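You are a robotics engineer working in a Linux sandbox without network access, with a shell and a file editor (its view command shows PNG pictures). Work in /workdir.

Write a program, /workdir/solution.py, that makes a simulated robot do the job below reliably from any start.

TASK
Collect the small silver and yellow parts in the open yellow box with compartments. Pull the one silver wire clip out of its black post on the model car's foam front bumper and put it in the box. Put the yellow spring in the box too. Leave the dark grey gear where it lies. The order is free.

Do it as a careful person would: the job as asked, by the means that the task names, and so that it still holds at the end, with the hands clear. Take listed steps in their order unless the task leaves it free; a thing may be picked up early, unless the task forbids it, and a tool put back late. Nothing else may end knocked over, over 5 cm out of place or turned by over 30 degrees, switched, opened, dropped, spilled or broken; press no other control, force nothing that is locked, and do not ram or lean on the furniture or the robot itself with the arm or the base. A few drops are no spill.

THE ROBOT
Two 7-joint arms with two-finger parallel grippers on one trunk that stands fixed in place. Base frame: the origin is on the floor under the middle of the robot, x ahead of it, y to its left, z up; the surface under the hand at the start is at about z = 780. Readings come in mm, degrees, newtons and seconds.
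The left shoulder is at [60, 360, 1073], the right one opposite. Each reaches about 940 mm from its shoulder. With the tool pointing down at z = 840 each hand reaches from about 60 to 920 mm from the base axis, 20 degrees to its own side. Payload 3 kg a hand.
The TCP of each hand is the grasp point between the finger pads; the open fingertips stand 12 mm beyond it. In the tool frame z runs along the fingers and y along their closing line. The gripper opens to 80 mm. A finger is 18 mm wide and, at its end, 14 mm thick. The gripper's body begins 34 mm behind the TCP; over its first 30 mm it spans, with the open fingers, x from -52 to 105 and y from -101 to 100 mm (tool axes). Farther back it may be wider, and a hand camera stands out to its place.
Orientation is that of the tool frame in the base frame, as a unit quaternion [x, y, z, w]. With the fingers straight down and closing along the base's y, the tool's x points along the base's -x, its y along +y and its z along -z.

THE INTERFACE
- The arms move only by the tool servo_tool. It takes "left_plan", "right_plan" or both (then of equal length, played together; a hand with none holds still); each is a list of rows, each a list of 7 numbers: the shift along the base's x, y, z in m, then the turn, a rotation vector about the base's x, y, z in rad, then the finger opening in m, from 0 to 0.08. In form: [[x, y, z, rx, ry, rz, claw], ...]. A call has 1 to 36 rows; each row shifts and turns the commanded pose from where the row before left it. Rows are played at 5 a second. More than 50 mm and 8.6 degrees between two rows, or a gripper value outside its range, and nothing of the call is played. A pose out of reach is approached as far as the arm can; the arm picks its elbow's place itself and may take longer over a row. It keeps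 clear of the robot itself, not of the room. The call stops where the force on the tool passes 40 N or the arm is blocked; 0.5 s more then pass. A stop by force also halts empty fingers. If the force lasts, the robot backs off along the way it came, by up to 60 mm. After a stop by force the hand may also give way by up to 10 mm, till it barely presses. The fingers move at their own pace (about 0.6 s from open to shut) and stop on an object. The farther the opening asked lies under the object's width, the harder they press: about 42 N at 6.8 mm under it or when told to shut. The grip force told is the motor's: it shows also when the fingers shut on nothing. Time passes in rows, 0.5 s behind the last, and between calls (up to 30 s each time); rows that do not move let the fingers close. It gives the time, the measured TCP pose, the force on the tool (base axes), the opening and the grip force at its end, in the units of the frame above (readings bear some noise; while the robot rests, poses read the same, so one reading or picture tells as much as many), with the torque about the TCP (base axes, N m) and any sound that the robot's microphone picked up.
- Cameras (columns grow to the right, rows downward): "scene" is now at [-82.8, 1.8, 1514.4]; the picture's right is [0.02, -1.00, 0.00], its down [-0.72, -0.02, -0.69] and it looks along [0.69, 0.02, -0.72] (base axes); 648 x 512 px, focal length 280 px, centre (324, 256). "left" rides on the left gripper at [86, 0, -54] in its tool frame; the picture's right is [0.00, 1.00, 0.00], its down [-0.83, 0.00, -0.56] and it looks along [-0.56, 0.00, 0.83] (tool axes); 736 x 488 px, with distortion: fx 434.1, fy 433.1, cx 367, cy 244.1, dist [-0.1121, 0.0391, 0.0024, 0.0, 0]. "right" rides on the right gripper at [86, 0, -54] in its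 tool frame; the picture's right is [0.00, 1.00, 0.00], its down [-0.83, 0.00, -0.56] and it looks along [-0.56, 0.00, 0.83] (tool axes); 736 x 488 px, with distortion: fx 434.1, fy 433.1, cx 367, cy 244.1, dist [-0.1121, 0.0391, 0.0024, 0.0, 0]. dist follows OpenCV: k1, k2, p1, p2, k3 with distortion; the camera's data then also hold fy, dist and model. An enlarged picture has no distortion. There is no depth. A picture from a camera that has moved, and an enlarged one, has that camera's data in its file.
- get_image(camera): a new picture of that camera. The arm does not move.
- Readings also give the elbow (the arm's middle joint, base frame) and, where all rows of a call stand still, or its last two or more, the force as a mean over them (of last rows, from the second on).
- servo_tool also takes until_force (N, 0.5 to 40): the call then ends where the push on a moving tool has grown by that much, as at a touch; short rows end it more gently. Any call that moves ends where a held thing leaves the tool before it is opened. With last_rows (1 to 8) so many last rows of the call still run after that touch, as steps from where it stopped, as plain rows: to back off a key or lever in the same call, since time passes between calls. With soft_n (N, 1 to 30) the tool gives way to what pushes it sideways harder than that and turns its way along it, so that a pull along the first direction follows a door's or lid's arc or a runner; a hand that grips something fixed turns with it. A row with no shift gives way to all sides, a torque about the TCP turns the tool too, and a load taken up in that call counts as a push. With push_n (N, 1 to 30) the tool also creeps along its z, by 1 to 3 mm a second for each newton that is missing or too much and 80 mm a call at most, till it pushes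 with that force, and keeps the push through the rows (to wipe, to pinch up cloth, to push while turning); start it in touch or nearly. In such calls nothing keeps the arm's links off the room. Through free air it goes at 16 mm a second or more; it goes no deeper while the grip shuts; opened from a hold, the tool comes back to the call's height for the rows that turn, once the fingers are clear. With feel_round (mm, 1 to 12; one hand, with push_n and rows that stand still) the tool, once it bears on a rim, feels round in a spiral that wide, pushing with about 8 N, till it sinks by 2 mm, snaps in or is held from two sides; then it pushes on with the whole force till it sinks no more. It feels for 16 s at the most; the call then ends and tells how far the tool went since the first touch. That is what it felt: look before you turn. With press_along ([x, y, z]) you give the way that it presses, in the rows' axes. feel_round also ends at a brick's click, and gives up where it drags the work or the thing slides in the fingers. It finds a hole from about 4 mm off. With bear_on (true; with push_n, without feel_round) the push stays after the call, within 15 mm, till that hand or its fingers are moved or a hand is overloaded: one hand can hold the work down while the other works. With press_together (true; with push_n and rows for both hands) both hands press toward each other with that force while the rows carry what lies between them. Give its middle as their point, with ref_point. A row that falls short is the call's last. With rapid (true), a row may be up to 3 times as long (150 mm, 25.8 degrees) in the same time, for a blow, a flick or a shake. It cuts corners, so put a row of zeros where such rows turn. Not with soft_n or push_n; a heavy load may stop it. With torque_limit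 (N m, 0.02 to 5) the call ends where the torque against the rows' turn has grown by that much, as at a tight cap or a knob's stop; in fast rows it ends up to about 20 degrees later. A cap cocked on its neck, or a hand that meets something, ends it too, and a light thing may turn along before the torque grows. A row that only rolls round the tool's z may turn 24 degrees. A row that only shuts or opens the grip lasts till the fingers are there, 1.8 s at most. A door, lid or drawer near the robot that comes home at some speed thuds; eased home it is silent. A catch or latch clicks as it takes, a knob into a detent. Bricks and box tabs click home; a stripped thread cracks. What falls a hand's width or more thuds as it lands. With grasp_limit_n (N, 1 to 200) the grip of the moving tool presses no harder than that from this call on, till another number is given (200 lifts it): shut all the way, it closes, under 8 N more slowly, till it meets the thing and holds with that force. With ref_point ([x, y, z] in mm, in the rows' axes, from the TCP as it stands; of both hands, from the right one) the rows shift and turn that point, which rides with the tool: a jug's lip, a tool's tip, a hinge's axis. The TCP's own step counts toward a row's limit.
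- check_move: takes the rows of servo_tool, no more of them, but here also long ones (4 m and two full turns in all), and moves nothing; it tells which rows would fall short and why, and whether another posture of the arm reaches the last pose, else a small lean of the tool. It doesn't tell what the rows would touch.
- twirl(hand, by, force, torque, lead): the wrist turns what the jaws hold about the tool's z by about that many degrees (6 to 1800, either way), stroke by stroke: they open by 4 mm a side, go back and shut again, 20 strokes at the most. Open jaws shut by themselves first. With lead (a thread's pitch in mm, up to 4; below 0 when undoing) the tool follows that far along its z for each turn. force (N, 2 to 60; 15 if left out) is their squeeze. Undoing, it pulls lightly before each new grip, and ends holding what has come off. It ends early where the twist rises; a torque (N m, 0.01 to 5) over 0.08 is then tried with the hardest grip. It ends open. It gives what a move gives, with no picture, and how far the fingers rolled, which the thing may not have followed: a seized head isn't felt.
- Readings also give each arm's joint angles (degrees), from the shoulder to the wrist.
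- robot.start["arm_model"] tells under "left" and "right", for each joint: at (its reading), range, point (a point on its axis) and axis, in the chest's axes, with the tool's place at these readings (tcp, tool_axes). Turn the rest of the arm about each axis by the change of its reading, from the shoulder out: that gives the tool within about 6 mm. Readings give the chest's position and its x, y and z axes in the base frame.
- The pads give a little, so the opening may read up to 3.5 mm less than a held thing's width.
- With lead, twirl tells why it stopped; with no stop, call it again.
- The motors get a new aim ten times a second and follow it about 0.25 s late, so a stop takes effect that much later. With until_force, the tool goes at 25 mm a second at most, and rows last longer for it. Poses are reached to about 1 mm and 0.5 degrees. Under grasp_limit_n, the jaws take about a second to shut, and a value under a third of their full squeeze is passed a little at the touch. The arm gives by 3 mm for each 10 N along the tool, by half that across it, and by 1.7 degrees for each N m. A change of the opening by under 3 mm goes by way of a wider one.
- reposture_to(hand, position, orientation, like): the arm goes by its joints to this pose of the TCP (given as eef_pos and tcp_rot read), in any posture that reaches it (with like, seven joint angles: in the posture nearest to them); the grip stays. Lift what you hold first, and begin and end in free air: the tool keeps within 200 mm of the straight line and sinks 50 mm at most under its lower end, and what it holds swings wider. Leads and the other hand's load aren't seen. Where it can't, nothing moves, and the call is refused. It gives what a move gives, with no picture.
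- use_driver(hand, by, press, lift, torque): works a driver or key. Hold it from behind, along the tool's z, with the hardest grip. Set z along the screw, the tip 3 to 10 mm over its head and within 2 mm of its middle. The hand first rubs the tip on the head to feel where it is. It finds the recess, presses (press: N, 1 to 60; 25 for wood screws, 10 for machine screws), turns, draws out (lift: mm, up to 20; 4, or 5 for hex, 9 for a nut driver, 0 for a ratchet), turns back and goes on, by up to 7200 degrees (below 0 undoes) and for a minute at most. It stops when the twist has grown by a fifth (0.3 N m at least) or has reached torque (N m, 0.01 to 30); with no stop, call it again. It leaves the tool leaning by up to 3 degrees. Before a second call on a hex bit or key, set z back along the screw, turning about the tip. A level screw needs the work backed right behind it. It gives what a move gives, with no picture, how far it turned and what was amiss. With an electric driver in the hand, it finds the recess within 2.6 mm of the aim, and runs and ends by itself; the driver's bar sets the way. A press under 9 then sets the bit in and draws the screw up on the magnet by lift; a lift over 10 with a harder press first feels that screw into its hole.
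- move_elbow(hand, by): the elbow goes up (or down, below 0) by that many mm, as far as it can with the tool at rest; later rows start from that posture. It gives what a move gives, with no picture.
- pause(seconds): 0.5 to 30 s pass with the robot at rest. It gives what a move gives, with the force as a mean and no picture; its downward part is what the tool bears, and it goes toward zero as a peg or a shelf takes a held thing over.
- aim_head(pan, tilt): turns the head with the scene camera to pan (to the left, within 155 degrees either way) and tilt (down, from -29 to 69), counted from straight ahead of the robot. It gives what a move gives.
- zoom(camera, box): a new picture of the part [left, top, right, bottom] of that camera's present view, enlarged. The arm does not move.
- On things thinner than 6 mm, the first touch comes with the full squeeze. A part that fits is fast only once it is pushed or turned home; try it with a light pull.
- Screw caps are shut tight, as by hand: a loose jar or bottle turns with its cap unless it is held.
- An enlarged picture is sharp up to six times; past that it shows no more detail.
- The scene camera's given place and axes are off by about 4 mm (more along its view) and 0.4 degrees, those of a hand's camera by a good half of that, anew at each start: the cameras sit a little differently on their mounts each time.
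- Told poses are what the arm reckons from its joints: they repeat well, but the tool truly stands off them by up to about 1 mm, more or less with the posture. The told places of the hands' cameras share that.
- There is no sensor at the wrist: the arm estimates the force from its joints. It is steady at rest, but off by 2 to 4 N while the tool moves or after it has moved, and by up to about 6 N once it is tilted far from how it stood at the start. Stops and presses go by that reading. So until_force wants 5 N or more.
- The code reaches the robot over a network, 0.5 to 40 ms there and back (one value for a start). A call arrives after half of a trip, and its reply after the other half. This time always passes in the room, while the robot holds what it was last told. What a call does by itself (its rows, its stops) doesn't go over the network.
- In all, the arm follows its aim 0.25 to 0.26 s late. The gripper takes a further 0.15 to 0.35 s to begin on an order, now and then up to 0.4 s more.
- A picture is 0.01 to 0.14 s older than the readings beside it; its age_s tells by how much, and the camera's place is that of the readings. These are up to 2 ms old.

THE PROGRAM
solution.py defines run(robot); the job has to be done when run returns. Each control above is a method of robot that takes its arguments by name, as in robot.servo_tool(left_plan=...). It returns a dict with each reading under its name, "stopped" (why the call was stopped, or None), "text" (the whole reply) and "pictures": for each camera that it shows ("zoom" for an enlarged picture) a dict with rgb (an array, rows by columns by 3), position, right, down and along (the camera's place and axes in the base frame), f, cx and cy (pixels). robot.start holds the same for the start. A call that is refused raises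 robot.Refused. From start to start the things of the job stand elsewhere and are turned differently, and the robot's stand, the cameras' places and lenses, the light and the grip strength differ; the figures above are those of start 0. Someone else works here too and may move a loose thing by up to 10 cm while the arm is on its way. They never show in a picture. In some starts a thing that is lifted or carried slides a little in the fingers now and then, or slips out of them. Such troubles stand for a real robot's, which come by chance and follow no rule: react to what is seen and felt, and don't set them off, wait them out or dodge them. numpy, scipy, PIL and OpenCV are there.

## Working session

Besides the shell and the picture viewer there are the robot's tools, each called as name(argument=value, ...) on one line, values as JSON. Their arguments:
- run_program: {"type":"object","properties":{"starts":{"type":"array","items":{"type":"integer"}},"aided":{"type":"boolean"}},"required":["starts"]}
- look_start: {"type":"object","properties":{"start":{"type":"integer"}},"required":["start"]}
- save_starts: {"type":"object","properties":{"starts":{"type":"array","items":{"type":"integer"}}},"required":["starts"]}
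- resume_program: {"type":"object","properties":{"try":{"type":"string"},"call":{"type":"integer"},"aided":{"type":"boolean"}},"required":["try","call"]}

Start 0 reads:
clock: 0.0
left_eef_pos: [568.7, 373.4, 1133.5]
left_tcp_rot: [0.0, 1.0, 0.0, 0.0]
left_wrist_force: [0.0, 0.0, 0.0]
left_wrist_torque: [0.0, 0.0, 0.0]
left_width: 80.0
left_grasp_force: 0.2
left_joint angles: [-5.6, -9.0, 3.9, 119.5, 0.6, 69.4, -2.0]
left_elbow: [92.0, 358.0, 1398.0]
right_eef_pos: [543.5, -108.2, 1164.3]
right_tcp_rot: [0.0, 1.0, 0.0, 0.0]
right_wrist_force: [0.0, 0.0, 0.0]
right_wrist_torque: [0.0, 0.0, 0.0]
right_width: 80.0
right_grasp_force: 0.0
right_joint angles: [22.1, -3.2, 5.3, 108.5, 0.3, 74.7, 27.3]
right_elbow: [117.1, -328.9, 1392.9]
chest position: [-0.0, -0.1, 1073.1]
chest axes: [[1.0, -0.0002, 0.0], [0.0002, 1.0, 0.0], [0.0, 0.0, 1.0]]
head pan, tilt: [1.3, 46.2]
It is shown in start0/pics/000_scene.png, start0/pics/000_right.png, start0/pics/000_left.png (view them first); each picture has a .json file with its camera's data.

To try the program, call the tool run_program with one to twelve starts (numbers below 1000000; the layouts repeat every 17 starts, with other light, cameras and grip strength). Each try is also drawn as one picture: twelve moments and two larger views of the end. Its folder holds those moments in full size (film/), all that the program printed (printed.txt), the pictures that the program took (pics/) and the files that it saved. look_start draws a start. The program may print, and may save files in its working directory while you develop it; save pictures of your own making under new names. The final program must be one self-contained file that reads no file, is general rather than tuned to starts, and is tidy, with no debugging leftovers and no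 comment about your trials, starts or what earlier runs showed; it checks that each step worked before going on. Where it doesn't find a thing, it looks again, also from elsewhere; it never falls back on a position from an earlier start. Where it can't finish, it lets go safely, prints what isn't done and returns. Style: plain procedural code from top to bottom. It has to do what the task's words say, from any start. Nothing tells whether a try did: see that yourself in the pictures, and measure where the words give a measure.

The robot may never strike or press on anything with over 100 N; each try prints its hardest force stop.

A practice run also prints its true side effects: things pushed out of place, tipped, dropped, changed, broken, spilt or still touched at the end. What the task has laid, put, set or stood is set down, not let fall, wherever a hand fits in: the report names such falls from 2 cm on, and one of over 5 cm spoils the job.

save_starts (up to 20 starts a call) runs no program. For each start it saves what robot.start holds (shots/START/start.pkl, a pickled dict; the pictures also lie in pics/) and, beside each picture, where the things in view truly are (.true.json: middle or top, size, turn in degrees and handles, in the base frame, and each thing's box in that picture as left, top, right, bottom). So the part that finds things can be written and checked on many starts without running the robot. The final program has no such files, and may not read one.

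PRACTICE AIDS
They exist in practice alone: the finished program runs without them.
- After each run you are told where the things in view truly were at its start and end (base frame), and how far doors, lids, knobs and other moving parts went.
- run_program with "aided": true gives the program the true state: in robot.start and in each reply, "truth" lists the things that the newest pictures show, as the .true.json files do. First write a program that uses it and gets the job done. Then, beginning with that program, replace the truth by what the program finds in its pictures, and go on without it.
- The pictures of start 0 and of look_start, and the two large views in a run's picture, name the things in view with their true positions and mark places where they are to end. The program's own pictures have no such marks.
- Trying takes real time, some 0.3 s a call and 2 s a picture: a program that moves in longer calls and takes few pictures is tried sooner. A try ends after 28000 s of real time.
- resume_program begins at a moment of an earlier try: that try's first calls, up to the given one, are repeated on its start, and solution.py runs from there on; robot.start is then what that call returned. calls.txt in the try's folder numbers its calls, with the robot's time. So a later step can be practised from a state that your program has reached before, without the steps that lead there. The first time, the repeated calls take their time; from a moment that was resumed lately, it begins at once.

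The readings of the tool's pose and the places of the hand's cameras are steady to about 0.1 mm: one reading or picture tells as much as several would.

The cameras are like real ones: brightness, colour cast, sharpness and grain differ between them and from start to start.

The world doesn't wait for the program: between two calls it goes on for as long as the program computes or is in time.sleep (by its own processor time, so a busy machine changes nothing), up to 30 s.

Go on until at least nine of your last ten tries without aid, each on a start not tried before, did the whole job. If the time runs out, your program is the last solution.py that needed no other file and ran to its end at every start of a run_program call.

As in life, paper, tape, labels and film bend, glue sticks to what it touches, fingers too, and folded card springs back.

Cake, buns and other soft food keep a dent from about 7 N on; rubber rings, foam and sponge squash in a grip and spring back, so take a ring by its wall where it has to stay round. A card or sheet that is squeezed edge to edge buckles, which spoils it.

```bash
cd /workdir; ls -laR . | head -50; cat start0/pics/*.json
```

```text
.:
total 16
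drwxr-xr-x  4 agent agent 4096 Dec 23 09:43 .
drwxr-xr-x 22 root  root  4096 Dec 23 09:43 ..
drwxr-xr-x  2 agent agent 4096 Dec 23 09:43 pics
drwxr-xr-x  3 agent agent 4096 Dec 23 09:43 start0

./pics:
total 8
drwxr-xr-x 2 agent agent 4096 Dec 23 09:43 .
drwxr-xr-x 4 agent agent 4096 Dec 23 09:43 ..

./start0:
total 12
drwxr-xr-x 3 agent agent 4096 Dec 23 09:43 .
drwxr-xr-x 4 agent agent 4096 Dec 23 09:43 ..
drwxr-xr-x 2 agent agent 4096 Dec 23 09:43 pics

./start0/pics:
total 1476
drwxr-xr-x 2 agent agent   4096 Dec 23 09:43 .
drwxr-xr-x 3 agent agent   4096 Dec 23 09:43 ..
-rw-r--r-- 1 agent agent    269 Jan  1  1970 000_left.json
-rw-r--r-- 1 agent agent 399192 Jan  1  1970 000_left.png
-rw-r--r-- 1 agent agent    266 Jan  1  1970 000_right.json
-rw-r--r-- 1 agent agent 597728 Jan  1  1970 000_right.png
-rw-r--r-- 1 agent agent    194 Jan  1  1970 000_scene.json
-rw-r--r-- 1 agent agent 491019 Jan  1  1970 000_scene.png
{"position": [482.5, 373.2, 1188.3], "right": [0.0014, 1.0, 0.0005], "down": [0.8266, -0.0014, 0.5628], "along": [0.5628, -0.0003, -0.8266], "f": 434.1, "cx": 367.0, "cy": 244.1, "fy": 433.1, "dist": [-0.1121, 0.0391, 0.0024, 0.0, 0], "model": "radial", "age_s": 0.017}{"position": [457.6, -107.6, 1218.9], "right": [-0.0001, 1.0, 0.0001], "down": [0.8261, 0.0, 0.5636], "along": [0.5636, 0.0001, -0.8261], "f": 434.1, "cx": 367.0, "cy": 244.1, "fy": 433.1, "dist": [-0.1121, 0.0391, 0.0024, 0.0, 0], "model": "radial", "age_s": 0.029}{"position": [-82.8, 1.8, 1514.4], "right": [0.0224, -0.9997, 0.0], "down": [-0.7219, -0.0162, -0.6918], "along": [0.6916, 0.0155, -0.7221], "f": 279.9, "cx": 324.0, "cy": 256.0, "age_s": 0.033}
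```

View /workdir/start0/pics/000_scene.png

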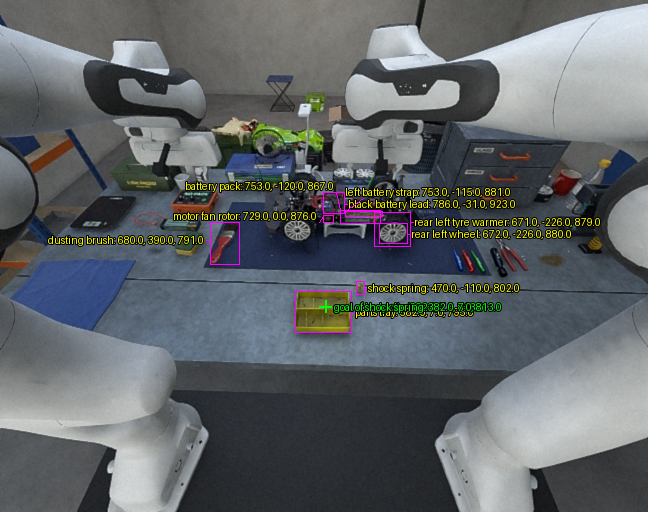

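View /workdir/start0/pics/000_right.png

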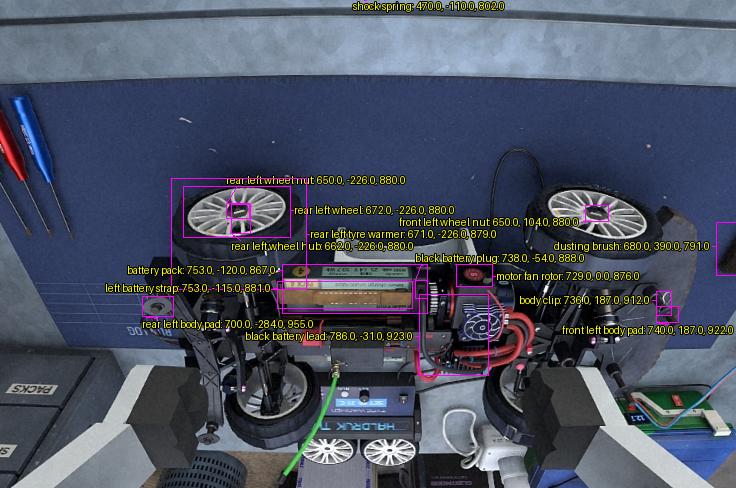

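View /workdir/start0/pics/000_left.png

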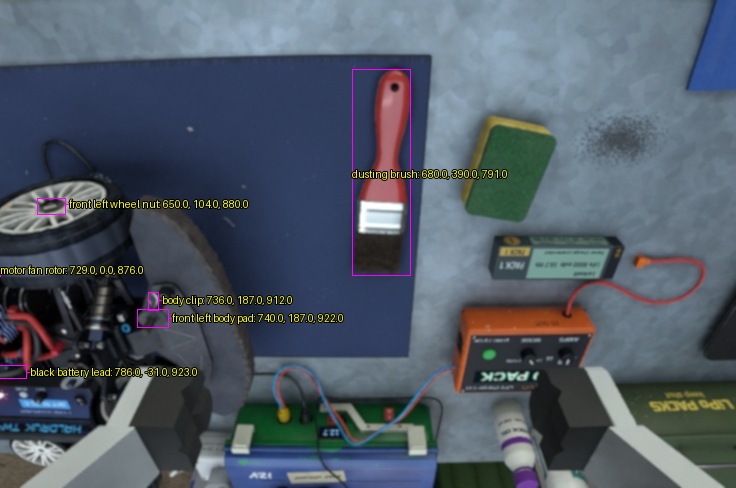

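save_starts(starts=[0,1,2,3,4,5,6,7,8,9,10,11,12,13,14,15,16])

```text
shots/0: start.pkl, pics/000_scene.true.json, pics/000_right.true.json, pics/000_left.true.json
shots/1: start.pkl, pics/000_scene.true.json, pics/000_right.true.json, pics/000_left.true.json
shots/2: start.pkl, pics/000_scene.true.json, pics/000_right.true.json, pics/000_left.true.json
shots/3: start.pkl, pics/000_scene.true.json, pics/000_right.true.json, pics/000_left.true.json
shots/4: start.pkl, pics/000_scene.true.json, pics/000_right.true.json, pics/000_left.true.json
shots/5: start.pkl, pics/000_scene.true.json, pics/000_right.true.json, pics/000_left.true.json
shots/6: start.pkl, pics/000_scene.true.json, pics/000_right.true.json, pics/000_left.true.json
shots/7: start.pkl, pics/000_scene.true.json, pics/000_right.true.json, pics/000_left.true.json
shots/8: start.pkl, pics/000_scene.true.json, pics/000_right.true.json, pics/000_left.true.json
shots/9: start.pkl, pics/000_scene.true.json, pics/000_right.true.json, pics/000_left.true.json
shots/10: start.pkl, pics/000_scene.true.json, pics/000_right.true.json, pics/000_left.true.json
shots/11: start.pkl, pics/000_scene.true.json, pics/000_right.true.json, pics/000_left.true.json
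shots/12: start.pkl, pics/000_scene.true.json, pics/000_right.true.json, pics/000_left.true.json
shots/13: start.pkl, pics/000_scene.true.json, pics/000_right.true.json, pics/000_left.true.json
shots/14: start.pkl, pics/000_scene.true.json, pics/000_right.true.json, pics/000_left.true.json
shots/15: start.pkl, pics/000_scene.true.json, pics/000_right.true.json, pics/000_left.true.json
shots/16: start.pkl, pics/000_scene.true.json, pics/000_right.true.json, pics/000_left.true.json
```

```bash
cd /workdir; ls -R shots/0; for f in shots/0/pics/*.true.json; do echo $f; cat $f; echo; done; python3 -c "
import pickle
d=pickle.load(open('shots/0/start.pkl','rb'))
for k,v in d.items():
    if k=='pictures':
        for c,p in v.items(): print(c,{a:(b if a!='rgb' else b.shape) for a,b in p.items()})
    else: print(k,repr(v))
"; nproc; free -g; python3 -V; pip list 2>/dev/null
```

```text
shots/0:
pics
start.pkl

shots/0/pics:
000_left.json
000_left.png
000_left.true.json
000_right.json
000_right.png
000_right.true.json
000_scene.json
000_scene.png
000_scene.true.json
shots/0/pics/000_left.true.json
{"time_s": 0.0, "things": [{"name": "front left body pad", "centre": [740.0, 187.0, 922.0], "moves": "turns", "axis": [1.0, 0.0, 0.0], "pivot": [740.0, 187.0, 917.0], "now": -0.0, "shut_open": [-12.0, 12.0], "box": [137, 309, 168, 327]}, {"name": "body clip", "centre": [736.0, 187.0, 912.0], "size": [11.0, 7.0, 31.0], "yaw": -90.0, "tilt": 90, "foot_top_z": [909.0, 916.0], "box": [148, 292, 158, 310]}, {"name": "parts tray", "centre": [382.0, 7.0, 795.0], "size": [160.0, 128.0, 31.0], "yaw": -89.0, "tilt": 0, "foot_top_z": [780.0, 811.0]}, {"name": "shock spring", "centre": [470.0, -110.0, 802.0], "size": [24.0, 20.0, 45.0], "yaw": -90.0, "tilt": 0, "foot_top_z": [780.0, 825.0]}, {"name":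 "rear left body pad", "centre": [700.0, -284.0, 955.0], "moves": "turns", "axis": [1.0, 0.0, 0.0], "pivot": [700.0, -284.0, 950.0], "now": -0.0, "shut_open": [-12.0, 12.0]}, {"name": "rear left wheel nut", "centre": [650.0, -226.0, 880.0], "size": [20.0, 17.0, 6.0], "yaw": -90.0, "tilt": 90, "foot_top_z": [871.0, 889.0]}, {"name": "rear left wheel hub", "centre": [662.0, -226.0, 880.0], "moves": "turns", "axis": [1.0, 0.0, 0.0], "pivot": [650.0, -226.0, 880.0], "now": 0.0, "shut_open": [0.0, 360.0]}, {"name": "rear left wheel", "centre": [672.0, -226.0, 880.0], "size": [102.0, 99.0, 44.0], "yaw": -90.0, "tilt": 90, "foot_top_z": [830.0, 930.0]}, {"name": "rear left tyre warmer", "centre": [671.0, -226.0, 879.0], "size": [118.0, 120.0, 49.0], "yaw": -90.0, "tilt": 90, "foot_top_z": [818.0, 939.0]}, {"name": "black battery plug", "centre": [738.0, -54.0, 888.0], "size": [10.0, 14.0, 17.0], "yaw": -90.0, "tilt": 0, "foot_top_z": [879.0, 896.0]}, {"name": "black battery lead", "centre": [786.0, -31.0, 923.0], "corners": [[822.0, 18.0, 916.0], [822.0, 20.0, 910.0], [738.0, -54.0, 902.0], [738.0, -54.0, 902.0]], "top_z": 932.0, "box": [-11, 365, 26, 378]}, {"name": "left battery strap", "centre": [753.0, -115.0, 881.0], "handles": [[753.0, -70.0, 884.0]], "moves": "turns", "axis": [1.0, 0.0, 0.0], "pivot": [753.0, -199.0, 880.0], "now": -0.0, "shut_open": [0.0, 100.0]}, {"name": "motor fan rotor", "centre": [729.0, 0.0, 876.0], "moves": "turns", "axis": [1.0, 0.0, 0.0], "pivot": [729.0, 0.0, 876.0], "now": 0.0, "shut_open": [0.0, 360.0], "box": [-12, 266, -2, 280]}, {"name": "dusting brush", "centre": [680.0, 390.0, 791.0], "size": [220.0, 51.0, 17.0], "yaw": -4.0, "tilt": 0, "foot_top_z": [783.0, 800.0], "handles": [[616.0, 394.0, 791.0]], "box": [352, 69, 410, 275]}, {"name":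 "battery pack", "centre": [753.0, -120.0, 867.0], "size": [146.0, 47.0, 23.0], "yaw": -90.0, "tilt": 0, "foot_top_z": [856.0, 879.0]}, {"name": "front left wheel nut", "centre": [650.0, 104.0, 880.0], "size": [20.0, 17.0, 6.0], "yaw": -90.0, "tilt": 90, "foot_top_z": [871.0, 888.0], "box": [37, 198, 65, 214]}]}
shots/0/pics/000_right.true.json
{"time_s": 0.0, "things": [{"name": "front left body pad", "centre": [740.0, 187.0, 922.0], "moves": "turns", "axis": [1.0, 0.0, 0.0], "pivot": [740.0, 187.0, 917.0], "now": -0.0, "shut_open": [-12.0, 12.0], "box": [656, 306, 678, 322]}, {"name": "body clip", "centre": [736.0, 187.0, 912.0], "size": [11.0, 7.0, 31.0], "yaw": -90.0, "tilt": 90, "foot_top_z": [909.0, 916.0], "box": [656, 291, 671, 315]}, {"name": "parts tray", "centre": [382.0, 7.0, 795.0], "size": [160.0, 128.0, 31.0], "yaw": -89.0, "tilt": 0, "foot_top_z": [780.0, 811.0]}, {"name": "shock spring", "centre": [470.0, -110.0, 802.0], "size": [24.0, 20.0, 45.0], "yaw": -90.0, "tilt": 0, "foot_top_z": [780.0, 825.0], "box": [353, -13, 379, -3]}, {"name": "rear left body pad", "centre": [700.0, -284.0, 955.0], "moves": "turns", "axis": [1.0, 0.0, 0.0], "pivot": [700.0, -284.0, 950.0], "now": -0.0, "shut_open": [-12.0, 12.0], "box": [142, 296, 173, 316]}, {"name": "rear left wheel nut", "centre": [650.0, -226.0, 880.0], "size": [20.0, 17.0, 6.0], "yaw": -90.0, "tilt": 90, "foot_top_z": [871.0, 889.0], "box": [226, 203, 249, 218]}, {"name": "rear left wheel hub", "centre": [662.0, -226.0, 880.0], "moves": "turns", "axis": [1.0, 0.0, 0.0], "pivot": [650.0, -226.0, 880.0], "now": 0.0, "shut_open": [0.0, 360.0], "box": [231, 204, 250, 233]}, {"name": "rear left wheel", "centre": [672.0, -226.0, 880.0], "size": [102.0, 99.0, 44.0], "yaw": -90.0, "tilt": 90, "foot_top_z": [830.0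, 930.0], "box": [183, 186, 290, 237]}, {"name": "rear left tyre warmer", "centre": [671.0, -226.0, 879.0], "size": [118.0, 120.0, 49.0], "yaw": -90.0, "tilt": 90, "foot_top_z": [818.0, 939.0], "box": [171, 178, 306, 289]}, {"name": "black battery plug", "centre": [738.0, -54.0, 888.0], "size": [10.0, 14.0, 17.0], "yaw": -90.0, "tilt": 0, "foot_top_z": [879.0, 896.0], "box": [415, 280, 427, 298]}, {"name": "black battery lead", "centre": [786.0, -31.0, 923.0], "corners": [[822.0, 18.0, 916.0], [822.0, 20.0, 910.0], [738.0, -54.0, 902.0], [738.0, -54.0, 902.0]], "top_z": 932.0, "box": [419, 294, 488, 375]}, {"name": "left battery strap", "centre": [753.0, -115.0, 881.0], "handles": [[753.0, -70.0, 884.0]], "moves": "turns", "axis": [1.0, 0.0, 0.0], "pivot": [753.0, -199.0, 880.0], "now": -0.0, "shut_open": [0.0, 100.0], "box": [277, 281, 412, 308]}, {"name": "motor fan rotor", "centre": [729.0, 0.0, 876.0], "moves": "turns", "axis": [1.0, 0.0, 0.0], "pivot": [729.0, 0.0, 876.0], "now": 0.0, "shut_open": [0.0, 360.0], "box": [456, 264, 492, 286]}, {"name": "dusting brush", "centre": [680.0, 390.0, 791.0], "size": [220.0, 51.0, 17.0], "yaw": -4.0, "tilt": 0, "foot_top_z": [783.0, 800.0], "handles": [[616.0, 394.0, 791.0]], "box": [716, 222, 746, 275]}, {"name": "battery pack", "centre": [753.0, -120.0, 867.0], "size": [146.0, 47.0, 23.0], "yaw": -90.0, "tilt": 0, "foot_top_z": [856.0, 879.0], "box": [282, 264, 427, 313]}, {"name": "front left wheel nut", "centre": [650.0, 104.0, 880.0], "size": [20.0, 17.0, 6.0], "yaw": -90.0, "tilt": 90, "foot_top_z": [871.0, 888.0], "box": [585, 205, 608, 221]}]}
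shots/0/pics/000_scene.true.json
{"time_s": 0.0, "things": [{"name": "front left body pad", "centre": [740.0, 187.0, 922.0], "moves": "turns", "axis": [1.0, 0.0, 0.0], "pivot": [740.0, 187.0, 917.0], "now": -0.0, "shut_open": [-12.0, 12.0]}, {"name": "body clip", "centre": [736.0, 187.0, 912.0], "size": [11.0, 7.0, 31.0], "yaw": -90.0, "tilt": 90, "foot_top_z": [909.0, 916.0]}, {"name": "parts tray", "centre": [382.0, 7.0, 795.0], "size": [160.0, 128.0, 31.0], "yaw": -89.0, "tilt": 0, "foot_top_z": [780.0, 811.0], "box": [295, 291, 351, 332]}, {"name": "shock spring", "centre": [470.0, -110.0, 802.0], "size": [24.0, 20.0, 45.0], "yaw": -90.0, "tilt": 0, "foot_top_z": [780.0, 825.0], "box": [356, 281, 364, 294]}, {"name": "rear left body pad", "centre": [700.0, -284.0, 955.0], "moves": "turns", "axis": [1.0, 0.0, 0.0], "pivot": [700.0, -284.0, 950.0], "now": -0.0, "shut_open": [-12.0, 12.0]}, {"name": "rear left wheel nut", "centre": [650.0, -226.0, 880.0], "size": [20.0, 17.0, 6.0], "yaw": -90.0, "tilt": 90, "foot_top_z": [871.0, 889.0]}, {"name": "rear left wheel hub", "centre": [662.0, -226.0, 880.0], "moves": "turns", "axis": [1.0, 0.0, 0.0], "pivot": [650.0, -226.0, 880.0], "now": 0.0, "shut_open": [0.0, 360.0]}, {"name": "rear left wheel", "centre": [672.0, -226.0, 880.0], "size": [102.0, 99.0, 44.0], "yaw": -90.0, "tilt": 90, "foot_top_z": [830.0, 930.0], "box": [379, 223, 407, 243]}, {"name": "rear left tyre warmer", "centre": [671.0, -226.0, 879.0], "size": [118.0, 120.0, 49.0], "yaw": -90.0, "tilt": 90, "foot_top_z": [818.0, 939.0], "box": [374, 212, 410, 246]}, {"name": "black battery plug", "centre": [738.0, -54.0, 888.0], "size": [10.0, 14.0, 17.0], "yaw": -90.0, "tilt": 0, "foot_top_z": [879.0, 896.0]}, {"name": "black battery lead", "centre": [786.0, -31.0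, 923.0], "corners": [[822.0, 18.0, 916.0], [822.0, 20.0, 910.0], [738.0, -54.0, 902.0], [738.0, -54.0, 902.0]], "top_z": 932.0, "box": [323, 192, 344, 213]}, {"name": "left battery strap", "centre": [753.0, -115.0, 881.0], "handles": [[753.0, -70.0, 884.0]], "moves": "turns", "axis": [1.0, 0.0, 0.0], "pivot": [753.0, -199.0, 880.0], "now": -0.0, "shut_open": [0.0, 100.0], "box": [345, 211, 382, 216]}, {"name": "motor fan rotor", "centre": [729.0, 0.0, 876.0], "moves": "turns", "axis": [1.0, 0.0, 0.0], "pivot": [729.0, 0.0, 876.0], "now": 0.0, "shut_open": [0.0, 360.0], "box": [323, 215, 333, 222]}, {"name": "dusting brush", "centre": [680.0, 390.0, 791.0], "size": [220.0, 51.0, 17.0], "yaw": -4.0, "tilt": 0, "foot_top_z": [783.0, 800.0], "handles": [[616.0, 394.0, 791.0]], "box": [210, 222, 239, 264]}, {"name": "battery pack", "centre": [753.0, -120.0, 867.0], "size": [146.0, 47.0, 23.0], "yaw": -90.0, "tilt": 0, "foot_top_z": [856.0, 879.0], "box": [340, 210, 380, 223]}, {"name": "front left wheel nut", "centre": [650.0, 104.0, 880.0], "size": [20.0, 17.0, 6.0], "yaw": -90.0, "tilt": 90, "foot_top_z": [871.0, 888.0]}]}
stopped None
text 'clock: 0.0\nleft_eef_pos: [568.7, 373.4, 1133.5]\nleft_tcp_rot: [0.0, 1.0, 0.0, 0.0]\nleft_wrist_force: [0.0, 0.0, 0.0]\nleft_wrist_torque: [0.0, 0.0, 0.0]\nleft_width: 80.0\nleft_grasp_force: 0.2\nleft_joint angles: [-5.6, -9.0, 3.9, 119.5, 0.6, 69.4, -2.0]\nleft_elbow: [92.0, 358.0, 1398.0]\nright_eef_pos: [543.5, -108.2, 1164.3]\nright_tcp_rot: [0.0, 1.0, 0.0, 0.0]\nright_wrist_force: [0.0, 0.0, 0.0]\nright_wrist_torque: [0.0, 0.0, 0.0]\nright_width: 80.0\nright_grasp_force: 0.0\nright_joint angles: [22.1, -3.2, 5.3, 108.5, 0.3, 74.7, 27.3]\nright_elbow: [117.1, -328.9, 1392.9]\nchest position: [-0.0, -0.1, 1073.1]\nchest axes: [[1.0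, -0.0002, 0.0], [0.0002, 1.0, 0.0], [0.0, 0.0, 1.0]]\nhead pan, tilt: [1.3, 46.2]'
clock 0.0
left_eef_pos [568.7, 373.4, 1133.5]
left_tcp_rot [0.0, 1.0, 0.0, 0.0]
left_wrist_force [0.0, 0.0, 0.0]
left_wrist_torque [0.0, 0.0, 0.0]
left_width 80.0
left_grasp_force 0.2
left_joint angles [-5.6, -9.0, 3.9, 119.5, 0.6, 69.4, -2.0]
left_elbow [92.0, 358.0, 1398.0]
right_eef_pos [543.5, -108.2, 1164.3]
right_tcp_rot [0.0, 1.0, 0.0, 0.0]
right_wrist_force [0.0, 0.0, 0.0]
right_wrist_torque [0.0, 0.0, 0.0]
right_width 80.0
right_grasp_force 0.0
right_joint angles [22.1, -3.2, 5.3, 108.5, 0.3, 74.7, 27.3]
right_elbow [117.1, -328.9, 1392.9]
chest position [-0.0, -0.1, 1073.1]
chest axes [[1.0, -0.0002, 0.0], [0.0002, 1.0, 0.0], [0.0, 0.0, 1.0]]
head pan, tilt [1.3, 46.2]
scene {'position': array([ -82.8,    1.8, 1514.4]), 'right': array([ 0.0224, -0.9997,  0.    ]), 'down': array([-0.7219, -0.0162, -0.6918]), 'along': array([ 0.6916,  0.0155, -0.7221]), 'f': 279.9, 'cx': 324.0, 'cy': 256.0, 'age_s': 0.033, 'rgb': (512, 648, 3)}
right {'position': array([ 457.6, -107.6, 1218.9]), 'right': array([-1.e-04,  1.e+00,  1.e-04]), 'down': array([0.8261, 0.    , 0.5636]), 'along': array([ 5.636e-01,  1.000e-04, -8.261e-01]), 'f': 434.1, 'cx': 367.0, 'cy': 244.1, 'fy': 433.1, 'dist': array([-0.1121,  0.0391,  0.0024,  0.    ,  0.    ]), 'model': 'radial', 'age_s': 0.029, 'rgb': (488, 736, 3)}
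left {'position': array([ 482.5,  373.2, 1188.3]), 'right': array([1.4e-03, 1.0e+00, 5.0e-04]), 'down': array([ 0.8266, -0.0014,  0.5628]), 'along': array([ 5.628e-01, -3.000e-04, -8.266e-01]), 'f': 434.1, 'cx': 367.0, 'cy': 244.1, 'fy': 433.1, 'dist': array([-0.1121,  0.0391,  0.0024,  0.    ,  0.    ]), 'model': 'radial', 'age_s': 0.017, 'rgb': (488, 736, 3)}
arm_model {'left': {'at': [-5.64, -8.97, 3.89, 119.5, 0.63, 69.44, -2.03], 'range': [[-164.0, 164.0], [-99.0, 99.0], [-164.0, 164.0], [6.0, 174.0], [-164.0, 164.0], [-33.0, 179.0], [-209.0, 119.0]], 'point': [[60.0, 360.0, 0.0], [60.0, 360.0, 0.0], [11.0, 355.2, 312.1], [92.4, 357.6, 325.0], [480.7, 370.3, 267.4], [480.7, 370.3, 267.4], [568.7, 373.5, 160.5]], 'axis': [[0.0, 0.0, -1.0], [-0.0982, 0.9952, 0.0], [0.1552, 0.0153, -0.9878], [-0.0313, 0.9995, 0.0106], [-0.9358, -0.033, 0.351], [-0.0352, 0.9994, 0.0002], [-0.0003, -0.0002, 1.0]], 'slides': [False, False, False, False, False, False, False], 'tcp': [568.7, 373.5, 60.5], 'tool_axes': [[-1.0, 0.0003, -0.0003], [0.0003, 1.0, 0.0002], [0.0003, 0.0002, -1.0]]}, 'right': {'at': [22.08, -3.18, 5.31, 108.48, 0.26, 74.65, 27.26], 'range': [[-164.0, 164.0], [-99.0, 99.0], [-164.0, 164.0], [6.0, 174.0], [-164.0, 164.0], [-33.0, 179.0], [-209.0, 119.0]], 'point': [[60.0, -360.0, 0.0], [60.0, -360.0, 0.0], [43.8, -366.6, 315.5], [116.9, -328.7, 320.1], [465.2, -148.4, 298.2], [465.2, -148.4, 298.2], [543.5, -108.1, 191.2]], 'axis': [[0.0, 0.0, 1.0], [-0.3759, 0.9267, 0.0], [-0.0513, -0.0208, 0.9985], [-0.4599, 0.888, -0.0051], [0.857, 0.4424, -0.2642], [-0.4588, 0.8885, -0.0007], [0.0008, -0.0004, -1.0]], 'slides': [False, False, False, False, False, False, False], 'tcp': [543.5, -108.1, 91.2], 'tool_axes': [[-1.0, -0.0009, -0.0008], [-0.0009, 1.0, -0.0004], [0.0008,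 -0.0004, -1.0]]}}
2
               total        used        free      shared  buff/cache   available
Mem:               3           0           3           0           0           3
Swap:              0           0           0
Python 3.13.15
```

```bash
cd /workdir; python3 -c "
import pickle,json,numpy as np
for s in range(17):
    d=pickle.load(open(f'shots/{s}/start.pkl','rb'))
    t={}
    for c in ['scene','left','right']:
        for x in json.load(open(f'shots/{s}/pics/000_{c}.true.json'))['things']: t[x['name']]=x
    print(s,d['left_eef_pos'],d['right_eef_pos'],d['head pan, tilt'],d['pictures']['scene']['position'],d['pictures']['scene']['f'],d['pictures']['left']['f'],d['chest position'])
    for n in t:
        if n in ['body clip','parts tray','shock spring','front left body pad','rear left body pad','front left wheel nut'] or 'gear' in n or 'pinion' in n:
            x=dict(t[n]); x.pop('box',None); x.pop('name'); print('    ',n,x)
    if s==0: names=set(t)
    print('    other',set(t)-names)
"; python3 -c "import cv2,scipy,numpy;print(cv2.__version__,scipy.__version__,numpy.__version__)"; python3 -c "import matplotlib"
```

```text
0 [568.7, 373.4, 1133.5] [543.5, -108.2, 1164.3] [1.3, 46.2] [ -82.8    1.8 1514.4] 279.9 434.1 [-0.0, -0.1, 1073.1]
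     front left body pad {'centre': [740.0, 187.0, 922.0], 'moves': 'turns', 'axis': [1.0, 0.0, 0.0], 'pivot': [740.0, 187.0, 917.0], 'now': -0.0, 'shut_open': [-12.0, 12.0]}
     body clip {'centre': [736.0, 187.0, 912.0], 'size': [11.0, 7.0, 31.0], 'yaw': -90.0, 'tilt': 90, 'foot_top_z': [909.0, 916.0]}
     parts tray {'centre': [382.0, 7.0, 795.0], 'size': [160.0, 128.0, 31.0], 'yaw': -89.0, 'tilt': 0, 'foot_top_z': [780.0, 811.0]}
     shock spring {'centre': [470.0, -110.0, 802.0], 'size': [24.0, 20.0, 45.0], 'yaw': -90.0, 'tilt': 0, 'foot_top_z': [780.0, 825.0]}
     rear left body pad {'centre': [700.0, -284.0, 955.0], 'moves': 'turns', 'axis': [1.0, 0.0, 0.0], 'pivot': [700.0, -284.0, 950.0], 'now': -0.0, 'shut_open': [-12.0, 12.0]}
     front left wheel nut {'centre': [650.0, 104.0, 880.0], 'size': [20.0, 17.0, 6.0], 'yaw': -90.0, 'tilt': 90, 'foot_top_z': [871.0, 888.0]}
    other set()
1 [494.7, 201.3, 1118.2] [653.2, -237.7, 1127.8] [6.9, 52.4] [ -89.1    9.1 1505.9] 297.6 434.1 [0.1, 0.1, 1072.8]
     front left body pad {'centre': [840.0, 87.0, 922.0], 'moves': 'turns', 'axis': [1.0, 0.0, 0.0], 'pivot': [840.0, 87.0, 917.0], 'now': -0.0, 'shut_open': [-12.0, 12.0]}
     body clip {'centre': [836.0, 87.0, 912.0], 'size': [11.0, 7.0, 31.0], 'yaw': -90.0, 'tilt': 90, 'foot_top_z': [909.0, 916.0]}
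     parts tray {'centre': [479.0, 201.0, 795.0], 'size': [160.0, 128.0, 31.0], 'yaw': 88.0, 'tilt': 0, 'foot_top_z': [780.0, 811.0]}
     shock spring {'centre': [570.0, -210.0, 802.0], 'size': [24.0, 20.0, 45.0], 'yaw': -90.0, 'tilt': 0, 'foot_top_z': [780.0, 825.0]}
     rear left body pad {'centre': [800.0, -384.0, 955.0], 'moves': 'turns', 'axis': [1.0, 0.0, 0.0], 'pivot': [800.0, -384.0, 950.0], 'now': -0.0, 'shut_open': [-12.0, 12.0]}
    other {'socket screw'}
2 [570.8, 401.5, 1148.0] [647.4, -160.8, 1141.2] [19.4, 49.7] [ -90.4   25.9 1509.6] 314.1 434.1 [-0.1, 0.2, 1073.0]
     front left body pad {'centre': [790.0, 137.0, 922.0], 'moves': 'turns', 'axis': [1.0, 0.0, 0.0], 'pivot': [790.0, 137.0, 917.0], 'now': -0.0, 'shut_open': [-12.0, 12.0]}
     body clip {'centre': [786.0, 137.0, 912.0], 'size': [11.0, 7.0, 31.0], 'yaw': -90.0, 'tilt': 90, 'foot_top_z': [909.0, 916.0]}
     parts tray {'centre': [407.0, 228.0, 795.0], 'size': [160.0, 128.0, 31.0], 'yaw': -42.0, 'tilt': 0, 'foot_top_z': [780.0, 811.0]}
     shock spring {'centre': [520.0, -160.0, 802.0], 'size': [24.0, 20.0, 45.0], 'yaw': -90.0, 'tilt': 0, 'foot_top_z': [780.0, 825.0]}
     rear left body pad {'centre': [750.0, -334.0, 955.0], 'moves': 'turns', 'axis': [1.0, 0.0, 0.0], 'pivot': [750.0, -334.0, 950.0], 'now': -0.0, 'shut_open': [-12.0, 12.0]}
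     front left wheel nut {'centre': [700.0, 54.0, 880.0], 'size': [20.0, 17.0, 6.0], 'yaw': -90.0, 'tilt': 90, 'foot_top_z': [871.0, 888.0]}
    other {'red battery lead'}
3 [563.4, 210.3, 1084.5] [586.6, -286.4, 1091.9] [-1.6, 51.2] [ -87.4   -2.1 1507.6] 252.2 434.1 [-0.1, 0.1, 1073.0]
     front left body pad {'centre': [840.0, 137.0, 922.0], 'moves': 'turns', 'axis': [1.0, 0.0, 0.0], 'pivot': [840.0, 137.0, 917.0], 'now': -0.0, 'shut_open': [-12.0, 12.0]}
     body clip {'centre': [836.0, 137.0, 912.0], 'size': [11.0, 7.0, 31.0], 'yaw': -90.0, 'tilt': 90, 'foot_top_z': [909.0, 916.0]}
     parts tray {'centre': [416.0, -99.0, 795.0], 'size': [160.0, 128.0, 31.0], 'yaw': -144.0, 'tilt': 0, 'foot_top_z': [780.0, 811.0]}
     shock spring {'centre': [570.0, -160.0, 802.0], 'size': [24.0, 20.0, 45.0], 'yaw': -90.0, 'tilt': 0, 'foot_top_z': [780.0, 825.0]}
     rear left body pad {'centre': [800.0, -334.0, 955.0], 'moves': 'turns', 'axis': [1.0, 0.0, 0.0], 'pivot': [800.0, -334.0, 950.0], 'now': -0.0, 'shut_open': [-12.0, 12.0]}
     pinion gear {'centre': [510.0, -260.0, 787.0], 'size': [27.0, 26.0, 15.0], 'yaw': -90.0, 'tilt': 0, 'foot_top_z': [780.0, 795.0]}
     front left wheel nut {'centre': [750.0, 54.0, 880.0], 'size': [20.0, 17.0, 6.0], 'yaw': -90.0, 'tilt': 90, 'foot_top_z': [871.0, 888.0]}
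    other {'dry grass stalk', 'front left steering knuckle', 'front left tyre warmer', 'front left wheel hub', 'pinion gear', 'front left wheel'}
4 [532.3, 318.8, 1071.8] [636.4, -202.7, 1135.5] [-13.1, 44.4] [ -83.5  -18.7 1517. ] 321.9 434.1 [0.1, -0.0, 1072.9]
     front left body pad {'centre': [790.0, 187.0, 922.0], 'moves': 'turns', 'axis': [1.0, 0.0, 0.0], 'pivot': [790.0, 187.0, 917.0], 'now': -0.0, 'shut_open': [-12.0, 12.0]}
     body clip {'centre': [786.0, 187.0, 912.0], 'size': [11.0, 7.0, 31.0], 'yaw': -90.0, 'tilt': 90, 'foot_top_z': [909.0, 916.0]}
     parts tray {'centre': [344.0, -124.0, 795.0], 'size': [160.0, 128.0, 31.0], 'yaw': -2.0, 'tilt': 0, 'foot_top_z': [780.0, 811.0]}
     shock spring {'centre': [520.0, -110.0, 802.0], 'size': [24.0, 20.0, 45.0], 'yaw': -90.0, 'tilt': 0, 'foot_top_z': [780.0, 825.0]}
     rear left body pad {'centre': [750.0, -284.0, 955.0], 'moves': 'turns', 'axis': [1.0, 0.0, 0.0], 'pivot': [750.0, -284.0, 950.0], 'now': -0.0, 'shut_open': [-12.0, 12.0]}
     front left wheel nut {'centre': [700.0, 104.0, 880.0], 'size': [20.0, 17.0, 6.0], 'yaw': -90.0, 'tilt': 90, 'foot_top_z': [871.0, 888.0]}
    other {'front left wheel', 'front left wheel hub'}
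5 [564.2, 295.1, 1120.9] [594.8, -187.7, 1056.9] [-13.7, 52.1] [ -90.4  -18.  1506.3] 324.1 434.1 [0.1, 0.0, 1073.1]
     front left body pad {'centre': [790.0, 137.0, 922.0], 'moves': 'turns', 'axis': [1.0, 0.0, 0.0], 'pivot': [790.0, 137.0, 917.0], 'now': -0.0, 'shut_open': [-12.0, 12.0]}
     body clip {'centre': [786.0, 137.0, 912.0], 'size': [11.0, 7.0, 31.0], 'yaw': -90.0, 'tilt': 90, 'foot_top_z': [909.0, 916.0]}
     parts tray {'centre': [342.0, -80.0, 795.0], 'size': [160.0, 128.0, 31.0], 'yaw': -154.0, 'tilt': 0, 'foot_top_z': [780.0, 811.0]}
     shock spring {'centre': [520.0, -160.0, 802.0], 'size': [24.0, 20.0, 45.0], 'yaw': -90.0, 'tilt': 0, 'foot_top_z': [780.0, 825.0]}
     pinion gear {'centre': [460.0, -260.0, 787.0], 'size': [27.0, 26.0, 15.0], 'yaw': -90.0, 'tilt': 0, 'foot_top_z': [780.0, 795.0]}
    other {'pinion gear', 'leaf crumb'}
6 [610.9, 180.2, 1115.9] [618.8, -236.1, 1080.0] [-5.3, 48.2] [ -84.9   -7.3 1511.6] 275.4 434.1 [0.1, -0.2, 1072.9]
     front left body pad {'centre': [790.0, 87.0, 922.0], 'moves': 'turns', 'axis': [1.0, 0.0, 0.0], 'pivot': [790.0, 87.0, 917.0], 'now': -0.0, 'shut_open': [-12.0, 12.0]}
     body clip {'centre': [786.0, 87.0, 912.0], 'size': [11.0, 7.0, 31.0], 'yaw': -90.0, 'tilt': 90, 'foot_top_z': [909.0, 916.0]}
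     parts tray {'centre': [343.0, -147.0, 795.0], 'size': [160.0, 128.0, 31.0], 'yaw': 38.0, 'tilt': 0, 'foot_top_z': [780.0, 811.0]}
     shock spring {'centre': [520.0, -210.0, 802.0], 'size': [24.0, 20.0, 45.0], 'yaw': -90.0, 'tilt': 0, 'foot_top_z': [780.0, 825.0]}
     rear left body pad {'centre': [750.0, -384.0, 955.0], 'moves': 'turns', 'axis': [1.0, 0.0, 0.0], 'pivot': [750.0, -384.0, 950.0], 'now': -0.0, 'shut_open': [-12.0, 12.0]}
     front left wheel nut {'centre': [700.0, 4.0, 880.0], 'size': [20.0, 17.0, 6.0], 'yaw': -90.0, 'tilt': 90, 'foot_top_z': [871.0, 888.0]}
    other {'front left wheel hub'}
7 [474.8, 286.8, 1133.9] [661.7, -178.2, 1129.3] [-8.2, 39.8] [ -78.8  -12.2 1523.9] 256.4 434.1 [-0.0, -0.0, 1072.9]
     front left body pad {'centre': [790.0, 137.0, 922.0], 'moves': 'turns', 'axis': [1.0, 0.0, 0.0], 'pivot': [790.0, 137.0, 917.0], 'now': -0.0, 'shut_open': [-12.0, 12.0]}
     body clip {'centre': [786.0, 137.0, 912.0], 'size': [11.0, 7.0, 31.0], 'yaw': -90.0, 'tilt': 90, 'foot_top_z': [909.0, 916.0]}
     parts tray {'centre': [471.0, 72.0, 795.0], 'size': [160.0, 128.0, 31.0], 'yaw': -14.0, 'tilt': 0, 'foot_top_z': [780.0, 811.0]}
     shock spring {'centre': [520.0, -160.0, 802.0], 'size': [24.0, 20.0, 45.0], 'yaw': -90.0, 'tilt': 0, 'foot_top_z': [780.0, 825.0]}
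     rear left body pad {'centre': [750.0, -334.0, 955.0], 'moves': 'turns', 'axis': [1.0, 0.0, 0.0], 'pivot': [750.0, -334.0, 950.0], 'now': -0.0, 'shut_open': [-12.0, 12.0]}
    other {'red battery plug', 'red battery lead'}
8 [530.2, 238.1, 1074.9] [630.9, -267.8, 1131.2] [5.9, 52.2] [ -88.7    7.8 1506.2] 287.7 434.1 [0.2, -0.0, 1073.0]
     front left body pad {'centre': [790.0, 137.0, 922.0], 'moves': 'turns', 'axis': [1.0, 0.0, 0.0], 'pivot': [790.0, 137.0, 917.0], 'now': -0.0, 'shut_open': [-12.0, 12.0]}
     body clip {'centre': [786.0, 137.0, 912.0], 'size': [11.0, 7.0, 31.0], 'yaw': -90.0, 'tilt': 90, 'foot_top_z': [909.0, 916.0]}
     parts tray {'centre': [351.0, 63.0, 795.0], 'size': [160.0, 128.0, 31.0], 'yaw': -159.0, 'tilt': 0, 'foot_top_z': [780.0, 811.0]}
     shock spring {'centre': [520.0, -160.0, 802.0], 'size': [24.0, 20.0, 45.0], 'yaw': -90.0, 'tilt': 0, 'foot_top_z': [780.0, 825.0]}
     rear left body pad {'centre': [750.0, -334.0, 955.0], 'moves': 'turns', 'axis': [1.0, 0.0, 0.0], 'pivot': [750.0, -334.0, 950.0], 'now': -0.0, 'shut_open': [-12.0, 12.0]}
     front left wheel nut {'centre': [700.0, 54.0, 880.0], 'size': [20.0, 17.0, 6.0], 'yaw': -90.0, 'tilt': 90, 'foot_top_z': [871.0, 888.0]}
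    other {'front left steering knuckle', 'front left tyre warmer', 'front left wheel', 'front left wheel hub'}
9 [423.6, 309.2, 1120.4] [407.5, -49.7, 1084.2] [22.9, 46.9] [ -89.8   31.4 1513.4] 316.9 434.1 [-0.2, 0.0, 1073.0]
     front left body pad {'centre': [740.0, 187.0, 922.0], 'moves': 'turns', 'axis': [1.0, 0.0, 0.0], 'pivot': [740.0, 187.0, 917.0], 'now': -0.0, 'shut_open': [-12.0, 12.0]}
     body clip {'centre': [736.0, 187.0, 912.0], 'size': [11.0, 7.0, 31.0], 'yaw': -90.0, 'tilt': 90, 'foot_top_z': [909.0, 916.0]}
     parts tray {'centre': [389.0, 305.0, 795.0], 'size': [160.0, 128.0, 31.0], 'yaw': -29.0, 'tilt': 0, 'foot_top_z': [780.0, 811.0]}
     shock spring {'centre': [470.0, -110.0, 802.0], 'size': [24.0, 20.0, 45.0], 'yaw': -90.0, 'tilt': 0, 'foot_top_z': [780.0, 825.0]}
     pinion gear {'centre': [410.0, -210.0, 787.0], 'size': [27.0, 26.0, 15.0], 'yaw': -90.0, 'tilt': 0, 'foot_top_z': [780.0, 795.0]}
     front left wheel nut {'centre': [650.0, 104.0, 880.0], 'size': [20.0, 17.0, 6.0], 'yaw': -90.0, 'tilt': 90, 'foot_top_z': [871.0, 888.0]}
    other {'socket screw', 'front left steering knuckle', 'front left tyre warmer', 'front left wheel hub', 'pinion gear', 'front left wheel'}
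10 [470.5, 260.6, 1130.1] [497.1, -231.9, 1125.1] [-19.0, 42.7] [ -84.6  -27.4 1519.5] 243.7 434.1 [0.1, 0.2, 1073.0]
     front left body pad {'centre': [790.0, 87.0, 922.0], 'moves': 'turns', 'axis': [1.0, 0.0, 0.0], 'pivot': [790.0, 87.0, 917.0], 'now': -0.0, 'shut_open': [-12.0, 12.0]}
     body clip {'centre': [786.0, 87.0, 912.0], 'size': [11.0, 7.0, 31.0], 'yaw': -90.0, 'tilt': 90, 'foot_top_z': [909.0, 916.0]}
     parts tray {'centre': [391.0, 5.0, 795.0], 'size': [160.0, 128.0, 31.0], 'yaw': 128.0, 'tilt': 0, 'foot_top_z': [780.0, 811.0]}
     shock spring {'centre': [520.0, -210.0, 802.0], 'size': [24.0, 20.0, 45.0], 'yaw': -90.0, 'tilt': 0, 'foot_top_z': [780.0, 825.0]}
     rear left body pad {'centre': [750.0, -384.0, 955.0], 'moves': 'turns', 'axis': [1.0, 0.0, 0.0], 'pivot': [750.0, -384.0, 950.0], 'now': -0.0, 'shut_open': [-12.0, 12.0]}
     pinion gear {'centre': [460.0, -310.0, 787.0], 'size': [27.0, 26.0, 15.0], 'yaw': -90.0, 'tilt': 0, 'foot_top_z': [780.0, 795.0]}
     front left wheel nut {'centre': [700.0, 4.0, 880.0], 'size': [20.0, 17.0, 6.0], 'yaw': -90.0, 'tilt': 90, 'foot_top_z': [871.0, 888.0]}
    other {'socket screw', 'pinion gear'}
11 [447.7, 306.4, 1102.9] [609.3, -196.7, 1160.1] [11.3, 53.0] [ -90.5   14.7 1505.2] 249.3 434.1 [0.1, 0.1, 1072.9]
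     front left body pad {'centre': [790.0, 137.0, 922.0], 'moves': 'turns', 'axis': [1.0, 0.0, 0.0], 'pivot': [790.0, 137.0, 917.0], 'now': -0.0, 'shut_open': [-12.0, 12.0]}
     body clip {'centre': [786.0, 137.0, 912.0], 'size': [11.0, 7.0, 31.0], 'yaw': -90.0, 'tilt': 90, 'foot_top_z': [909.0, 916.0]}
     parts tray {'centre': [408.0, 225.0, 795.0], 'size': [160.0, 128.0, 31.0], 'yaw': -19.0, 'tilt': 0, 'foot_top_z': [780.0, 811.0]}
     shock spring {'centre': [520.0, -160.0, 802.0], 'size': [24.0, 20.0, 45.0], 'yaw': -90.0, 'tilt': 0, 'foot_top_z': [780.0, 825.0]}
     rear left body pad {'centre': [750.0, -334.0, 955.0], 'moves': 'turns', 'axis': [1.0, 0.0, 0.0], 'pivot': [750.0, -334.0, 950.0], 'now': -0.0, 'shut_open': [-12.0, 12.0]}
    other {'socket screw'}
12 [490.6, 224.1, 1128.3] [575.9, -221.0, 1148.0] [-2.7, 54.6] [ -90.9   -3.5 1503. ] 250.6 434.1 [-0.0, -0.4, 1073.2]
     front left body pad {'centre': [790.0, 87.0, 922.0], 'moves': 'turns', 'axis': [1.0, 0.0, 0.0], 'pivot': [790.0, 87.0, 917.0], 'now': -0.0, 'shut_open': [-12.0, 12.0]}
     body clip {'centre': [786.0, 87.0, 912.0], 'size': [11.0, 7.0, 31.0], 'yaw': -90.0, 'tilt': 90, 'foot_top_z': [909.0, 916.0]}
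     parts tray {'centre': [428.0, -19.0, 795.0], 'size': [160.0, 128.0, 31.0], 'yaw': -13.0, 'tilt': 0, 'foot_top_z': [780.0, 811.0]}
     shock spring {'centre': [520.0, -210.0, 802.0], 'size': [24.0, 20.0, 45.0], 'yaw': -90.0, 'tilt': 0, 'foot_top_z': [780.0, 825.0]}
     rear left body pad {'centre': [750.0, -384.0, 955.0], 'moves': 'turns', 'axis': [1.0, 0.0, 0.0], 'pivot': [750.0, -384.0, 950.0], 'now': -0.0, 'shut_open': [-12.0, 12.0]}
     front left wheel nut {'centre': [700.0, 4.0, 880.0], 'size': [20.0, 17.0, 6.0], 'yaw': -90.0, 'tilt': 90, 'foot_top_z': [871.0, 888.0]}
    other {'front left wheel hub'}
13 [543.0, 239.1, 1060.1] [658.5, -175.8, 1141.4] [-7.8, 48.8] [ -85.8  -10.6 1510.8] 267.1 434.1 [-0.2, 0.1, 1073.0]
     front left body pad {'centre': [840.0, 137.0, 922.0], 'moves': 'turns', 'axis': [1.0, 0.0, 0.0], 'pivot': [840.0, 137.0, 917.0], 'now': -0.0, 'shut_open': [-12.0, 12.0]}
     body clip {'centre': [836.0, 137.0, 912.0], 'size': [11.0, 7.0, 31.0], 'yaw': -90.0, 'tilt': 90, 'foot_top_z': [909.0, 916.0]}
     parts tray {'centre': [488.0, 160.0, 795.0], 'size': [160.0, 128.0, 31.0], 'yaw': 118.0, 'tilt': 0, 'foot_top_z': [780.0, 811.0]}
     shock spring {'centre': [570.0, -160.0, 802.0], 'size': [24.0, 20.0, 45.0], 'yaw': -90.0, 'tilt': 0, 'foot_top_z': [780.0, 825.0]}
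     rear left body pad {'centre': [800.0, -334.0, 955.0], 'moves': 'turns', 'axis': [1.0, 0.0, 0.0], 'pivot': [800.0, -334.0, 950.0], 'now': -0.0, 'shut_open': [-12.0, 12.0]}
    other {'socket screw'}
14 [472.5, 241.5, 1060.3] [667.3, -129.3, 1106.4] [21.1, 39.9] [ -83.7   31.  1523.6] 288.5 434.1 [0.0, -0.1, 1073.1]
     front left body pad {'centre': [790.0, 187.0, 922.0], 'moves': 'turns', 'axis': [1.0, 0.0, 0.0], 'pivot': [790.0, 187.0, 917.0], 'now': -0.0, 'shut_open': [-12.0, 12.0]}
     body clip {'centre': [786.0, 187.0, 912.0], 'size': [11.0, 7.0, 31.0], 'yaw': -90.0, 'tilt': 90, 'foot_top_z': [909.0, 916.0]}
     parts tray {'centre': [499.0, 105.0, 795.0], 'size': [160.0, 128.0, 31.0], 'yaw': -84.0, 'tilt': 0, 'foot_top_z': [780.0, 811.0]}
     shock spring {'centre': [520.0, -110.0, 802.0], 'size': [24.0, 20.0, 45.0], 'yaw': -90.0, 'tilt': 0, 'foot_top_z': [780.0, 825.0]}
     rear left body pad {'centre': [750.0, -284.0, 955.0], 'moves': 'turns', 'axis': [1.0, 0.0, 0.0], 'pivot': [750.0, -284.0, 950.0], 'now': -0.0, 'shut_open': [-12.0, 12.0]}
    other {'socket screw'}
15 [496.3, 257.9, 1151.6] [520.6, -107.8, 1128.4] [12.9, 50.7] [ -88.8   17.2 1508.3] 300.3 434.1 [-0.0, 0.0, 1073.1]
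     front left body pad {'centre': [790.0, 137.0, 922.0], 'moves': 'turns', 'axis': [1.0, 0.0, 0.0], 'pivot': [790.0, 137.0, 917.0], 'now': -0.0, 'shut_open': [-12.0, 12.0]}
     body clip {'centre': [786.0, 137.0, 912.0], 'size': [11.0, 7.0, 31.0], 'yaw': -90.0, 'tilt': 90, 'foot_top_z': [909.0, 916.0]}
     parts tray {'centre': [389.0, 187.0, 795.0], 'size': [160.0, 128.0, 31.0], 'yaw': -39.0, 'tilt': 0, 'foot_top_z': [780.0, 811.0]}
     shock spring {'centre': [520.0, -160.0, 802.0], 'size': [24.0, 20.0, 45.0], 'yaw': -90.0, 'tilt': 0, 'foot_top_z': [780.0, 825.0]}
     front left wheel nut {'centre': [700.0, 54.0, 880.0], 'size': [20.0, 17.0, 6.0], 'yaw': -90.0, 'tilt': 90, 'foot_top_z': [871.0, 888.0]}
    other {'socket screw', 'front left steering knuckle', 'front left tyre warmer', 'front left wheel hub', 'front left wheel'}
16 [486.8, 196.6, 1103.8] [595.6, -272.5, 1138.5] [13.5, 45.6] [ -84.5   19.1 1515.2] 264.7 434.1 [0.1, 0.1, 1073.0]
     front left body pad {'centre': [790.0, 87.0, 922.0], 'moves': 'turns', 'axis': [1.0, 0.0, 0.0], 'pivot': [790.0, 87.0, 917.0], 'now': -0.0, 'shut_open': [-12.0, 12.0]}
     body clip {'centre': [786.0, 87.0, 912.0], 'size': [11.0, 7.0, 31.0], 'yaw': -90.0, 'tilt': 90, 'foot_top_z': [909.0, 916.0]}
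     parts tray {'centre': [361.0, -12.0, 795.0], 'size': [160.0, 128.0, 31.0], 'yaw': -80.0, 'tilt': 0, 'foot_top_z': [780.0, 811.0]}
     shock spring {'centre': [520.0, -210.0, 802.0], 'size': [24.0, 20.0, 45.0], 'yaw': -90.0, 'tilt': 0, 'foot_top_z': [780.0, 825.0]}
     rear left body pad {'centre': [750.0, -384.0, 955.0], 'moves': 'turns', 'axis': [1.0, 0.0, 0.0], 'pivot': [750.0, -384.0, 950.0], 'now': -0.0, 'shut_open': [-12.0, 12.0]}
     front left wheel nut {'centre': [700.0, 4.0, 880.0], 'size': [20.0, 17.0, 6.0], 'yaw': -90.0, 'tilt': 90, 'foot_top_z': [871.0, 888.0]}
    other {'front left wheel hub'}
4.12.0 1.16.1 2.3.5Traceback (most recent call last):
  File "<string>", line 1, in <module>
    import matplotlib
ModuleNotFoundError: No module named 'matplotlib'
```

```bash
cd /workdir; mkdir -p v; python3 -c "
import pickle,cv2,numpy as np
ims=[]
for s in range(17):
    d=pickle.load(open(f'shots/{s}/start.pkl','rb'))
    im=d['pictures']['scene']['rgb'][130:400,130:520].copy()
    im=cv2.resize(im,None,fx=1.6,fy=1.6,interpolation=cv2.INTER_CUBIC)
    cv2.putText(im,str(s),(5,25),0,0.9,(255,0,0),2)
    ims.append(im)
ims.append(ims[0]*0)
for k in range(2):
    g=np.vstack([np.hstack(ims[k*9+r*3:k*9+r*3+3]) for r in range(3)])
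    cv2.imwrite(f'v/scenes{k}.png',g[...,::-1])
"
```

```text
(no output)
```

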